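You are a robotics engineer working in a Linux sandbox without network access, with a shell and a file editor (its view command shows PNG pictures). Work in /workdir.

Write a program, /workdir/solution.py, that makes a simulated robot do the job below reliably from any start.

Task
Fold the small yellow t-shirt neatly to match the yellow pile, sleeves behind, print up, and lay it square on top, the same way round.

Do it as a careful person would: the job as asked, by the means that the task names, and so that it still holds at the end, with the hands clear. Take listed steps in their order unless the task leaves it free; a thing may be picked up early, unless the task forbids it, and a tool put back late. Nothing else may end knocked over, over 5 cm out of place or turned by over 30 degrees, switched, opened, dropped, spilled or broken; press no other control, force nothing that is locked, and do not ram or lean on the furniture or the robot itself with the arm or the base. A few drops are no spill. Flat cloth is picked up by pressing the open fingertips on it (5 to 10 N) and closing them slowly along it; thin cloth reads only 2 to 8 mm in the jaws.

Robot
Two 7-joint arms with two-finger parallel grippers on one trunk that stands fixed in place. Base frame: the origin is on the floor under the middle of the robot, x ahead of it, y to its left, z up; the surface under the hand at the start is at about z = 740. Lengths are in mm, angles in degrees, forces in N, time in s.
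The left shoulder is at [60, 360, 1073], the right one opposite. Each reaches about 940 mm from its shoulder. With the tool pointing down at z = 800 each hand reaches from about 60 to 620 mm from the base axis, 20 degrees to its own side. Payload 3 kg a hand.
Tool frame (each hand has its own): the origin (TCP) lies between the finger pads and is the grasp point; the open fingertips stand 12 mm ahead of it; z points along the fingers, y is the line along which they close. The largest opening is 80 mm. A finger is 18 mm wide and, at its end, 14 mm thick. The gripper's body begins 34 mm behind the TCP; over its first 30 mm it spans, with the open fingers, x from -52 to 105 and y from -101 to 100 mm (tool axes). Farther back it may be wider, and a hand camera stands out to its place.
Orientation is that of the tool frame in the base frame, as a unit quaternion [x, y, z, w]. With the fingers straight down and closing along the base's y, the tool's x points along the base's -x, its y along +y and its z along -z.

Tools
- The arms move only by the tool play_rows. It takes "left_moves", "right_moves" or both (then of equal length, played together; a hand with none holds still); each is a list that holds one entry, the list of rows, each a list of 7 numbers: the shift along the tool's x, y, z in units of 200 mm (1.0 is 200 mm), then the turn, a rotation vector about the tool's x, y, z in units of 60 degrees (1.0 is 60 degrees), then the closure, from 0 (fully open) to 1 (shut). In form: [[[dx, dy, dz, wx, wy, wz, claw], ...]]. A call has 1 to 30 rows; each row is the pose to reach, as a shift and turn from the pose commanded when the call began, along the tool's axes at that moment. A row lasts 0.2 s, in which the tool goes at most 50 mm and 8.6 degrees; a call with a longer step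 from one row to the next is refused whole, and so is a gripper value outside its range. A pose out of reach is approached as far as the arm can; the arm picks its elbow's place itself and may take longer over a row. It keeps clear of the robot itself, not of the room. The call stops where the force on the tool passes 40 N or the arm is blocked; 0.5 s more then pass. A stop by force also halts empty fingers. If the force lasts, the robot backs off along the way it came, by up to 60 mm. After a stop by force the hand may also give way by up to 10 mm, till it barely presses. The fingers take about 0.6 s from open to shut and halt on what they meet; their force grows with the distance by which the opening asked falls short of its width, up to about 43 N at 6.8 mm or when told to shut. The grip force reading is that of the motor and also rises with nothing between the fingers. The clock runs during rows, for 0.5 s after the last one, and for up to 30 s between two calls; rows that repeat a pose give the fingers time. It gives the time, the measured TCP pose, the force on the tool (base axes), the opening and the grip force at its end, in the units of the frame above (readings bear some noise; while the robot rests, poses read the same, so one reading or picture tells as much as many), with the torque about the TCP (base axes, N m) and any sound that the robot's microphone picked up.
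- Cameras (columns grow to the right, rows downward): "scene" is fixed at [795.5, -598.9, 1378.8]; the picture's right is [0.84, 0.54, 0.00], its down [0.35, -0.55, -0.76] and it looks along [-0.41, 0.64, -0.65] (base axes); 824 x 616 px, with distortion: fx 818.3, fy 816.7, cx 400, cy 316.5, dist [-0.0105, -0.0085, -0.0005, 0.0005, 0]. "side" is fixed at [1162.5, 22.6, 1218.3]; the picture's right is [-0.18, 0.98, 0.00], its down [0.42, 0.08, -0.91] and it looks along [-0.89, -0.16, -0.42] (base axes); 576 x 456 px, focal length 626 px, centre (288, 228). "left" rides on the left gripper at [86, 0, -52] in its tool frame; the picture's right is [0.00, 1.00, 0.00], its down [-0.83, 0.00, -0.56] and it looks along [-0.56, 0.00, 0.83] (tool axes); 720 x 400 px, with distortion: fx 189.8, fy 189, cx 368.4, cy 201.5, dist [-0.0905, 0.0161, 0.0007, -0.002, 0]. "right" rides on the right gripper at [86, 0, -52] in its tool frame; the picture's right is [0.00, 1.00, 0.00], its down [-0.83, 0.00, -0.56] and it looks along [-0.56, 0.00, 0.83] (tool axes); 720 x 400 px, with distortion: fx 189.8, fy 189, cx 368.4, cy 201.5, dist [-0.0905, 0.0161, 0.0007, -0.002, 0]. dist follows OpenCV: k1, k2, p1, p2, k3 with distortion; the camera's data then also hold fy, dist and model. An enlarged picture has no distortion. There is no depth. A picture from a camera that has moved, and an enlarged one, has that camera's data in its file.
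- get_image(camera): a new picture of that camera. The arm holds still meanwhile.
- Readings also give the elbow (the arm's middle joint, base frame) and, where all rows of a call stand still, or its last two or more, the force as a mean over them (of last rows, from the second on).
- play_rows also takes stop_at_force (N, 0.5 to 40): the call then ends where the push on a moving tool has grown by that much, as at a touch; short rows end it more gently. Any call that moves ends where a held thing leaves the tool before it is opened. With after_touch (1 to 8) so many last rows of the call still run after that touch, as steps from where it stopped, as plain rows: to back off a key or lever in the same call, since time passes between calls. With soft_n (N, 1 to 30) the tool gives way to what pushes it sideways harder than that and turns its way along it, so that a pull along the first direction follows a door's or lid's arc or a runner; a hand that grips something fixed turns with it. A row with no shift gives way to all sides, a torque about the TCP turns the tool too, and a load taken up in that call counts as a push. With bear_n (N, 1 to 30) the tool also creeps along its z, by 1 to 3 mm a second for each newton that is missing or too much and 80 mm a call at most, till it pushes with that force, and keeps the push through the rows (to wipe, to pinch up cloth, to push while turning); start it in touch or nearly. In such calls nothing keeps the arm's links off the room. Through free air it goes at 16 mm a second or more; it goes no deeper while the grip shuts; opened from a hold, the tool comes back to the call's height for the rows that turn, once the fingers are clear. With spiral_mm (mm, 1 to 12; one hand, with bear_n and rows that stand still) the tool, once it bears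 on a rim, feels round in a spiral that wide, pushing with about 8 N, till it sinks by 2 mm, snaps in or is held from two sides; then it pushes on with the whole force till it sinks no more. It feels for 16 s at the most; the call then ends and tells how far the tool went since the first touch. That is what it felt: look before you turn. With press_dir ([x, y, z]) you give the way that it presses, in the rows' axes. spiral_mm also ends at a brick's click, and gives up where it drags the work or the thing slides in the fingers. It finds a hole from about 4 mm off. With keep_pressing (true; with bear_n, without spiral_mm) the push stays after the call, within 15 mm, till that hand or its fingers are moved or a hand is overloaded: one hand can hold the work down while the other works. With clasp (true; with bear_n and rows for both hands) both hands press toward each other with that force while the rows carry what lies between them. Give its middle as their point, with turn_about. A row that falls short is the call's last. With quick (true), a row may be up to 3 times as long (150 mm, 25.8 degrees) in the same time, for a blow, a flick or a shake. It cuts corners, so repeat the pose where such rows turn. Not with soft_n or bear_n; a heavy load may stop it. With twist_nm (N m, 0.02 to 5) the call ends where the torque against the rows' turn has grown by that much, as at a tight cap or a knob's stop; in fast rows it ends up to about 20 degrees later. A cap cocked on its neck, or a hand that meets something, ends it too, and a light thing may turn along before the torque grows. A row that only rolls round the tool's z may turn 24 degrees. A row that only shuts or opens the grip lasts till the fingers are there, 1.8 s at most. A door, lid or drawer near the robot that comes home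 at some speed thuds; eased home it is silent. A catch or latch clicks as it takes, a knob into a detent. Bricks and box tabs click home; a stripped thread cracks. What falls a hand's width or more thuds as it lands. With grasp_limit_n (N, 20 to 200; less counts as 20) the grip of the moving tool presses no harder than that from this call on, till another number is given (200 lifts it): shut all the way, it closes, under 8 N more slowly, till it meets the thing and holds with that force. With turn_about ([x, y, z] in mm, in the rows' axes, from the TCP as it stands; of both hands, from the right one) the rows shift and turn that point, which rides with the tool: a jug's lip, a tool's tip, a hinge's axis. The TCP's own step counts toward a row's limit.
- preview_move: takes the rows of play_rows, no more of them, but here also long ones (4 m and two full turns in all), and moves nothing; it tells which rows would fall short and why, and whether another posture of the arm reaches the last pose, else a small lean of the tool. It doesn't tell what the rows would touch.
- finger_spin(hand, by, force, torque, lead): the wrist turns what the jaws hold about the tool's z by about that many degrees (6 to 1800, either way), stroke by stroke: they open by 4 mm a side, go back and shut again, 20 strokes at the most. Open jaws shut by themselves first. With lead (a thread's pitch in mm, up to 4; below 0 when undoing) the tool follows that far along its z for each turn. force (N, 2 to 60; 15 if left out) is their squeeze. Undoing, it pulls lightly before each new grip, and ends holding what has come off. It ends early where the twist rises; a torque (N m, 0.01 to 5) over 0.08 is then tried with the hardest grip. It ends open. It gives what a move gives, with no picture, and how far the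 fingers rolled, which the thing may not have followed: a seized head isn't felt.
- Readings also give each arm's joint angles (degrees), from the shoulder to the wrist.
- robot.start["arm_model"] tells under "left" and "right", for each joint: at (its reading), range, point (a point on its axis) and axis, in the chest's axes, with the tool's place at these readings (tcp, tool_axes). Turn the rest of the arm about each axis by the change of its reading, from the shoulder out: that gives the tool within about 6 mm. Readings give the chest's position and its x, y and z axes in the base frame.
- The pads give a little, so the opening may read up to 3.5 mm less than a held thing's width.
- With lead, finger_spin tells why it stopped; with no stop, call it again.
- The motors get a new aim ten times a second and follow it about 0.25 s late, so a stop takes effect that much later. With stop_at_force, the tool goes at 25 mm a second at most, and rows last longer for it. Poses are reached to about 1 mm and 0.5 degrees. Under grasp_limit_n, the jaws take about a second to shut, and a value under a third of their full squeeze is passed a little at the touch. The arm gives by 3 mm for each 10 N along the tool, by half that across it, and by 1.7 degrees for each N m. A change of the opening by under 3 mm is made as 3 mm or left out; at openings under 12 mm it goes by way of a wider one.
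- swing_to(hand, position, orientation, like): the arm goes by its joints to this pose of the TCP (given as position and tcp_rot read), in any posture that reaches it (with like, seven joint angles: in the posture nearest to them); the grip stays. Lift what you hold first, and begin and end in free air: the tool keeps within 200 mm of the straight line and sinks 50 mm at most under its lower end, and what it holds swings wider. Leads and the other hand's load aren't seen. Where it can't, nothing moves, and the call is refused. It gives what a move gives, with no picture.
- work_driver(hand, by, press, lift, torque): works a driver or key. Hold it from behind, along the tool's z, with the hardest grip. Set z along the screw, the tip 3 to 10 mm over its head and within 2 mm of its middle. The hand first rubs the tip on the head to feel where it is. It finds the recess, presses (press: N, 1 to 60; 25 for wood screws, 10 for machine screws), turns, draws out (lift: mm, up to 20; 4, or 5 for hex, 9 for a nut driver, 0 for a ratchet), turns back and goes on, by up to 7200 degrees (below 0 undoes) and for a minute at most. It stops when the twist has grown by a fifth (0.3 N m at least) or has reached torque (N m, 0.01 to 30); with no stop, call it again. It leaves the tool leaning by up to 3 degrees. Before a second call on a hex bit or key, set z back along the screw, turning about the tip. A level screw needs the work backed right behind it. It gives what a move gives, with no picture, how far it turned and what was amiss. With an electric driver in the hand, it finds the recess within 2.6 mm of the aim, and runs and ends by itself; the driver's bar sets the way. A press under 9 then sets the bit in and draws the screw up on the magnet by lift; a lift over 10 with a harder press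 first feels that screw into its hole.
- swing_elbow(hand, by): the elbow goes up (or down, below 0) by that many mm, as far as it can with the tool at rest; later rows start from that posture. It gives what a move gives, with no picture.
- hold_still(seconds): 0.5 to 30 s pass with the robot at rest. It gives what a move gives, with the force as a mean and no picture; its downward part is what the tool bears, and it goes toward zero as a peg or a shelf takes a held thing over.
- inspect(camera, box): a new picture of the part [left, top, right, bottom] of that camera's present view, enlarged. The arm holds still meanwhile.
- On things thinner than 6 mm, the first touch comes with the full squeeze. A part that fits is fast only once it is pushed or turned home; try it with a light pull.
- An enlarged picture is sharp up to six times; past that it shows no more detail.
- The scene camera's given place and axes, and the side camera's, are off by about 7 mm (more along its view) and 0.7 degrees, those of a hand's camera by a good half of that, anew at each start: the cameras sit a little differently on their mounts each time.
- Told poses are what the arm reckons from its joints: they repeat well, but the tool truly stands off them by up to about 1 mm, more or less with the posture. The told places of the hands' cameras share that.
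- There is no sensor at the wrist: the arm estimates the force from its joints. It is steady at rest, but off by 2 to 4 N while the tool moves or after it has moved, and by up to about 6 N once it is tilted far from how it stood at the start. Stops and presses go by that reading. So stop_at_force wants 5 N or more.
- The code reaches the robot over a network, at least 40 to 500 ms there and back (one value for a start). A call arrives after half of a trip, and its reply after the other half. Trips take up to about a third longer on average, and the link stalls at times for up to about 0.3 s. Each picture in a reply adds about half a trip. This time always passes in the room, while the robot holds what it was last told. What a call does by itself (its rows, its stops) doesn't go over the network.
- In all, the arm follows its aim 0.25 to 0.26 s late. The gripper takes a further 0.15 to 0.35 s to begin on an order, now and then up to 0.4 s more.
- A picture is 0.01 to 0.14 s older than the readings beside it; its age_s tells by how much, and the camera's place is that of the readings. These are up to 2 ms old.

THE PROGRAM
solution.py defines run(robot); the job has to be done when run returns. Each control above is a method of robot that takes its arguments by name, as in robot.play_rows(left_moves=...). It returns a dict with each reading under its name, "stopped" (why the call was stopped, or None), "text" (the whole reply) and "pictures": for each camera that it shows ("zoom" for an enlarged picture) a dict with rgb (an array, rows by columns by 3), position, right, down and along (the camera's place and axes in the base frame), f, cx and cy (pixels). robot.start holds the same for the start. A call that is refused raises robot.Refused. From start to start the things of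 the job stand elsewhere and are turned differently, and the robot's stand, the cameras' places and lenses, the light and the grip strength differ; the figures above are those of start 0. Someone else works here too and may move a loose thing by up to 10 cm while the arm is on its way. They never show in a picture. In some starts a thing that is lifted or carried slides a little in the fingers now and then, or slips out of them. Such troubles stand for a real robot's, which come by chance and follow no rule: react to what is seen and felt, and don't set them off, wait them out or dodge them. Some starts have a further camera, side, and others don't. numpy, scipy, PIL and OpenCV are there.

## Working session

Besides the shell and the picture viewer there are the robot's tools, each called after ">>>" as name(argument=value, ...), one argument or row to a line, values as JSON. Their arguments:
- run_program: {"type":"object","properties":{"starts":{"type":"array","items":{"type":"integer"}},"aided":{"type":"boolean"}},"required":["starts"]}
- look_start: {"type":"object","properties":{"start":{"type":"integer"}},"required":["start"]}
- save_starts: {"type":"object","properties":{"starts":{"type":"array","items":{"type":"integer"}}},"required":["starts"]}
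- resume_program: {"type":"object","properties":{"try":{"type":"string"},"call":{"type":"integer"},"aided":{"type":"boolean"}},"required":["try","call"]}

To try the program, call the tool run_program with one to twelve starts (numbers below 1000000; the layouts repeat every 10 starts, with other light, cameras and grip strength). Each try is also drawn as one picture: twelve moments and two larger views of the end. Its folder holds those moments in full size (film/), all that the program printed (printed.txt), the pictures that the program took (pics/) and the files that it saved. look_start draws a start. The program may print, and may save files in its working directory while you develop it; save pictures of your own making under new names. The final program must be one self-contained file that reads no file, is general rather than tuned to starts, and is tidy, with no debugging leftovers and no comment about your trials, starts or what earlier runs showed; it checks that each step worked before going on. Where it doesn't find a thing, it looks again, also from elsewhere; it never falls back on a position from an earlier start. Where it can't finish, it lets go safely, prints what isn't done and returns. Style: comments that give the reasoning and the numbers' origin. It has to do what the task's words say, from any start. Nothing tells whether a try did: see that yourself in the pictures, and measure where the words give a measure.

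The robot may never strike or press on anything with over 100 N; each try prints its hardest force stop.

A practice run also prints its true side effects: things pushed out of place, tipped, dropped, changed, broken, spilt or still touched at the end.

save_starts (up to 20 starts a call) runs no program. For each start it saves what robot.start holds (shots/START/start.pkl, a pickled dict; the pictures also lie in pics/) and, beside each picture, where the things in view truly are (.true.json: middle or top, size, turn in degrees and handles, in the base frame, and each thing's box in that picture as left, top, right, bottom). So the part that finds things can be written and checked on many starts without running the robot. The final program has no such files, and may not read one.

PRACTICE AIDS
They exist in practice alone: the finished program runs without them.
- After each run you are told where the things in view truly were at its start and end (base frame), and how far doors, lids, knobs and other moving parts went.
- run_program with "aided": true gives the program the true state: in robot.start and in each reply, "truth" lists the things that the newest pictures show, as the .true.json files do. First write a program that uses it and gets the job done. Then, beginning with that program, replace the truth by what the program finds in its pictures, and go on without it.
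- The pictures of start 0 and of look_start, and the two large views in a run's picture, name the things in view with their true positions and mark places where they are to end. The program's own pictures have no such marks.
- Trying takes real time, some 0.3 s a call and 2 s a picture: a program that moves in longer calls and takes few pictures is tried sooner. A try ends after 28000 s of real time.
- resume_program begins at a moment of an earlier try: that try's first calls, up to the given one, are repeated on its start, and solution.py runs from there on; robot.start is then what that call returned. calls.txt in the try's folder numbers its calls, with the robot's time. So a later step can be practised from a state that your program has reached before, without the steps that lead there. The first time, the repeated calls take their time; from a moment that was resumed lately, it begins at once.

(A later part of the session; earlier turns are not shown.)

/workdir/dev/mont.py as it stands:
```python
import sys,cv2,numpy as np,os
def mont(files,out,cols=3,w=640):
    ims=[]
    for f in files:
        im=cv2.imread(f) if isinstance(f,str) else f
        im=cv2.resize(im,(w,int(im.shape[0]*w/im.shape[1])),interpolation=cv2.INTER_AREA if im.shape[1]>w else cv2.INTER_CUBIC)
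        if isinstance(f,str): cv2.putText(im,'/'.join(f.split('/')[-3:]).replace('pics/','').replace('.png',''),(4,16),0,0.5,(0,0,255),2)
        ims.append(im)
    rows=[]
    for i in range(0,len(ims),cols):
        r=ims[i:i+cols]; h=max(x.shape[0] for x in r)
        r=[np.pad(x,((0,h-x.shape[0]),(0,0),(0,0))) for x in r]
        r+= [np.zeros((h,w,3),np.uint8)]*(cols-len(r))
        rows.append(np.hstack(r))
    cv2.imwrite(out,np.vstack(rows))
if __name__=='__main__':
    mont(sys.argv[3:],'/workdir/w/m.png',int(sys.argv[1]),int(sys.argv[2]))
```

View /workdir/w/m.png

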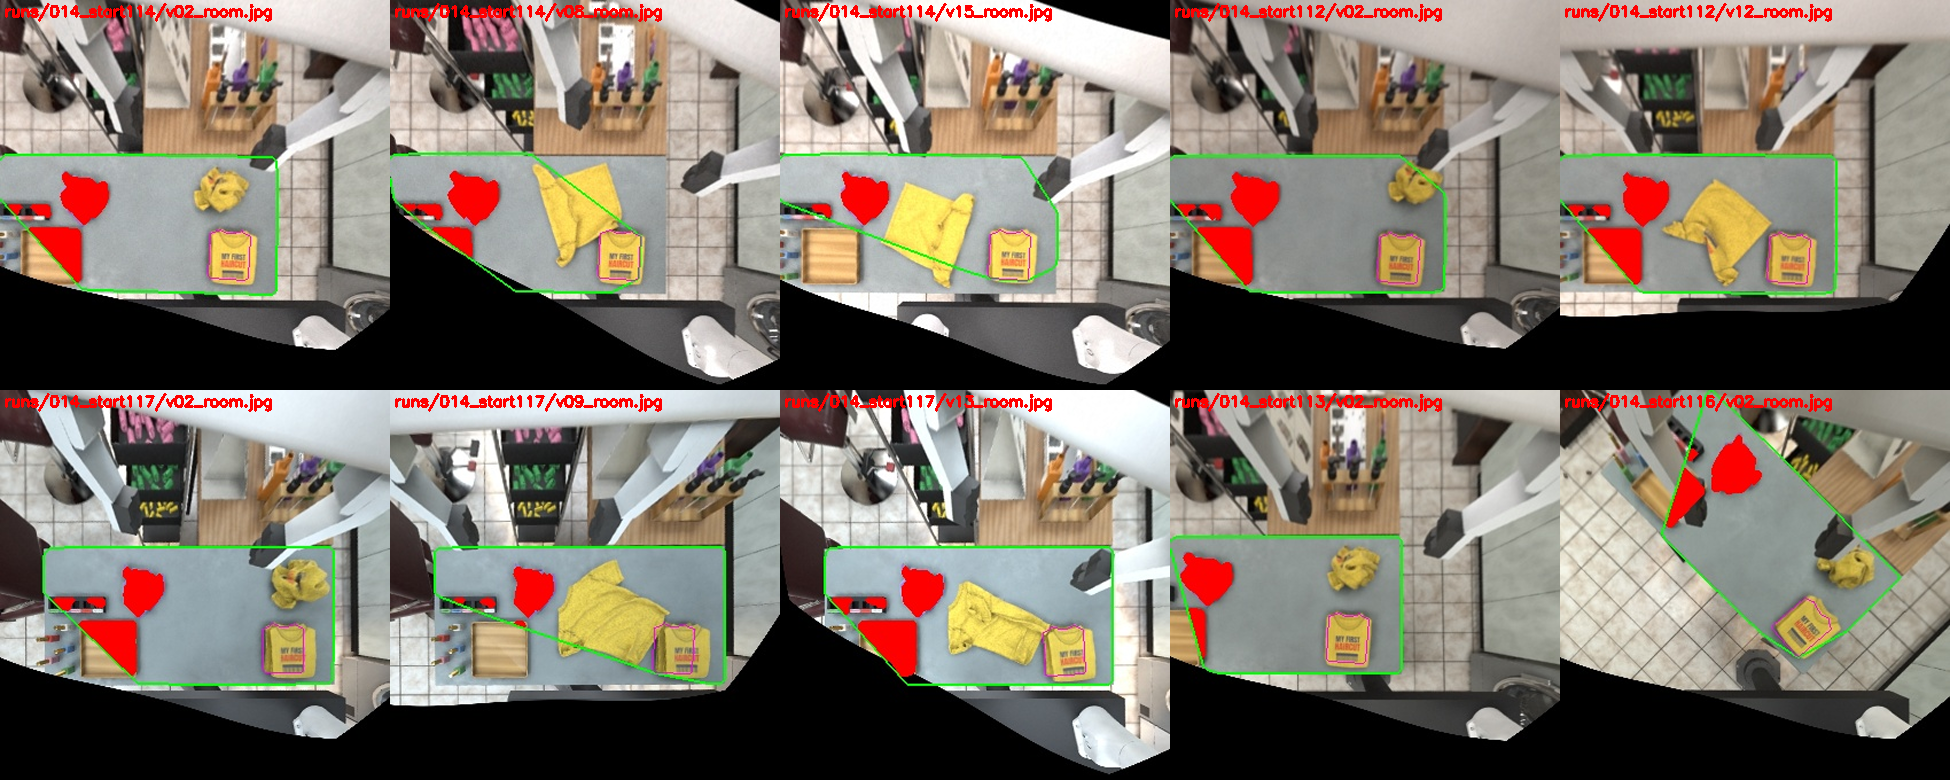

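```bash
cd /workdir; cp dev/main.py dev/main_v2.py; cat dev/mock.py; cat dev/t_sides.py; python3 dev/mont.py 3 500 runs/014_start110/v04* runs/014_start110/v03* runs/014_start110/v07*
```

```text
"""Kinematic dry run: real survey pictures, drawn shirts."""
import sys, os, time; sys.path.insert(0,'/workdir/dev')
S=int(sys.argv[1]); FACE=int(sys.argv[2]); CASE=int(sys.argv[3])
os.makedirs(f'/workdir/w/mock{S}',exist_ok=True); os.chdir(f'/workdir/w/mock{S}'); os.system('rm -f *.jpg')
import numpy as np, cv2, pickle, vis
import main as M
from main import cis, deg, unit
from scipy.spatial.transform import Rotation as Rot
D=f'/workdir/runs/009_start{S}/pics/'
class Robot:
    class Refused(Exception): pass
    def __init__(s):
        s.start=pickle.load(open(f'/workdir/shots/{S%10}/start.pkl','rb')); s.r={k:v for k,v in s.start.items() if k!='pictures'}; s.start=dict(s.r)
        s.polys=[]; s.real=True; s.tr=[]
    def play_rows(s,**kw):
        r=dict(s.r); P={}
        for k,(rows,) in kw.items():
            h=k[:-6]; R=Rot.from_quat(r[h+'_tcp_rot']); p=np.array(r[h+'_position']); rows=np.array(rows); assert len(rows)<=30
            a=np.vstack([np.zeros(7),rows]); assert np.linalg.norm(np.diff(a[:,:3],axis=0),axis=1).max()*200<=50.01,(h,np.linalg.norm(np.diff(a[:,:3],axis=0),axis=1)*200)
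            W=Rot.from_rotvec(a[:,3:6]*60,degrees=True); assert np.degrees((W[:-1].inv()*W[1:]).magnitude()).max()<8.6
            P[h]=(p+R.apply(rows[:,:3]*200),(R*W[1:]).as_matrix()[:,:,2])
            r[h+'_position']=list(P[h][0][-1]); r[h+'_tcp_rot']=list((R*W[-1]).as_quat()); r[h+'_width']=max(5,80*(1-rows[-1,6])); r[h+'_wrist_force']=[0,0,7]
        for h in M.HANDS:
            if h not in P: P[h]=(np.tile(r[h+'_position'],(len(rows),1)),np.tile(Rot.from_quat(r[h+'_tcp_rot']).as_matrix()[:,2],(len(rows),1)))
        Z={}
        for h,(p,z) in P.items():
            lean=unit(z[:,0]+1j*z[:,1])*np.degrees(np.arccos(np.clip(-z[:,2],-1,1))); o=M.overstretch(h,p[:,0]+1j*p[:,1],p[:,2]-740,lean)
            if o.max()>10: M.log('   !!REACH',h,o.max(),p[o.argmax()])
            f=p-207*z; Z[h]=f[:,0]+1j*f[:,1]
        r['t']+=.2*len(rows)+.7; s.r=r; return r
    def swing_to(s,hand,position,orientation,like):
        r=dict(s.r); r[hand+'_position']=position; r[hand+'_tcp_rot']=orientation; r['t']+=3.5; s.r=r; return r
    def get_image(s,camera): return dict(pictures={camera:vis.load(D+dict(left='002_left.png',right='003_right.png')[camera])})
    def inspect(s,camera,box):
        if s.real: return dict(pictures=dict(zoom=vis.load(D+s.real_name)))
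        R=Rot.from_quat(s.r[camera+'_tcp_rot']).as_matrix(); A=R@M.CAMERA_AXES.T
        p=dict(position=np.array(s.r[camera+'_position'])+R@M.CAMERA_AT,right=A[:,0],down=A[:,1],along=A[:,2],f=300,cx=500,cy=400)
        im=np.full((800,1000,3),(125,138,142),np.uint8)
        for P,col in s.polys: cv2.fillPoly(im,[vis.project(p,np.column_stack([P.real,P.imag,np.full(len(P),744)])).round().astype(np.int32)],col)
        p['rgb']=im; return dict(pictures=dict(zoom=p))
rb=Robot(); Y=(200,175,50); RED=(220,90,50); BANDP=M.mirrored([108+50j,136+50j]); DRAW=[]
def wrap(cls,name,pre=None,post=None):
    f=getattr(cls,name)
    def g(self,*a,**k):
        if pre: pre(self,*a,**k)
        t=time.time(); r=f(self,*a,**k)
        if post: post(self,r,*a,**k)
        if time.time()-t>.4 and cls is M.Room: M.log('   cpu',name,time.time()-t)
        return r
    setattr(cls,name,g)
def real(name):
    def f(self,*a,**k): rb.real=True; rb.real_name=name
    return f
def fake(self,*a,**k): rb.real=False
import glob; ZN=os.path.basename(glob.glob(D+'*zoom.png')[0]); wrap(M.Job,'find_pile',real(ZN),fake); wrap(M.Job,'take_heap',real('003_right.png'),fake); wrap(M.Job,'check_stack',real(ZN),fake)
n=[0]
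def trail(self,r,hand,start):
    c,end,way=r; n[0]+=1; L=400 if n[0]<3 else 455; rb.polys=[(end-way*np.array([0,200+70j,L,200-70j]),Y)]; DRAW.append((rb.polys[0][0],(255,255,255)))
wrap(M.Room,'plan_trail',None,trail)
st={}
def lay(self,r,grips,shape,sequel):
    c,mid,e,back,travel=r; put=lambda z: mid+e*z.real+back*z.imag
    if len(shape)<10:
        a,b=M.SLEEVE_TIP,np.conj(M.HEM_CORNER); z=(M.FLAT-(a+b)/2)/unit(b-a)*.92; z=np.where(z.imag>0,np.conj(z),z); z=CASE*z.real-1j*z.imag
        P=put(z); st['face']=FACE
        hull=put(np.array([CASE*-235,CASE*-60+150j,CASE*30+230j,CASE*105+305j,CASE*165+235j,CASE*135+210j,CASE*235+0j]))
        rb.polys=[(hull,Y)]+[(put(120j+BANDP-122),RED)]*FACE; DRAW.append((hull,(0,0,255)))
    else:
        P=put(shape[:len(M.FLAT)]); F=M.Frame(0,unit((P[7]+P[8])/2-(P[0]+P[-1])/2)); F.origin=(P[0]+P[-1])/2-2*F.axis; st['F']=F
        side=np.sign(M.dot(back,1j*e)); up=int(np.mean(sequel(put,side)-sequel(put,-side))>0)
        rb.polys=[(P,Y)]+[(F(BANDP),RED)]*up; DRAW.append((P,(255,0,0)))
wrap(M.Room,'plan_lay',None,lay)
def flap(self,hand,a,b,across,gap,slack=0):
    if gap==42:
        F=st['F']; z=M.FLAT.copy(); s=np.sign(M.dot(across,1j*F.axis)); z=z.real+1j*s*np.minimum(s*z.imag,92); rb.polys=[(F(z),Y)]
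wrap(M.Job,'pinch_pair',flap)
def drape(self,r,*a):
    F=r; rb.polys=[(F(M.mirrored([-10+90j,402+82j])),Y),(F(BANDP),RED)]; DRAW.append((rb.polys[0][0],(0,255,255)))
wrap(M.Job,'drape',None,drape); wrap(M.Room,'plan_drape')
J=[]; wrap(M.Job,'let_go',lambda self: J.append(self))
t=time.time(); M.run(rb); print(S,'cpu %.1f robot %.0f'%(time.time()-t,rb.r['t']))
m=J[0].room.map
for P,c in DRAW: m.poly(P,c)
cv2.imwrite('plan.png',cv2.resize(m.draw[80:290,30:300,::-1],None,fx=2,fy=2))
import sys,os,glob; sys.path.insert(0,'/workdir/dev'); os.chdir('/workdir/w')
import numpy as np, cv2, main as M
# run the side finder on saved top views
out=[]
for f in sorted(glob.glob('/workdir/runs/011_start*/v*diag.jpg')+glob.glob('/workdir/runs/011_start*/v*flat.jpg')):
    rgb=cv2.imread(f)[...,::-1].copy(); t=M.Top.__new__(M.Top); t.mm=1.5; n=len(rgb); t.corner=0j; ticks=1.5*np.arange(n); t.places=-ticks[:,None]-1j*ticks
    t.draw=rgb.copy(); t.rgb=cv2.GaussianBlur(rgb.astype(np.float32),(0,0),.8); r,g,b=np.moveaxis(t.rgb/(t.rgb.sum(2,keepdims=True)+20),2,0); t.red=(r-g>.2)&(g>b); t.yellow=(np.minimum(r,g)-b>.19)|t.red
    t.yellow=M.ndimage.binary_closing(t.yellow,iterations=2)
    t.yellow=M.ndimage.binary_opening(M.ndimage.binary_fill_holes(t.yellow),iterations=4)
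    c=t.cloth()
    for k,s in enumerate(t.sides(c)):
        t.mark(s.sleeve,(0,255,255),6); t.mark(s.hem,(255,255,255),6); t.poly(np.array([s.hem,s.hem+40*s.across]),(0,255,0)); t.text('flaw %.0f'%s.flaw,2+k)
    out.append(cv2.resize(t.draw,(260,260)))
while len(out)%6: out.append(out[0]*0)
cv2.imwrite('m.png',np.vstack([np.hstack(out[i:i+6]) for i in range(0,len(out),6)])[...,::-1])
```

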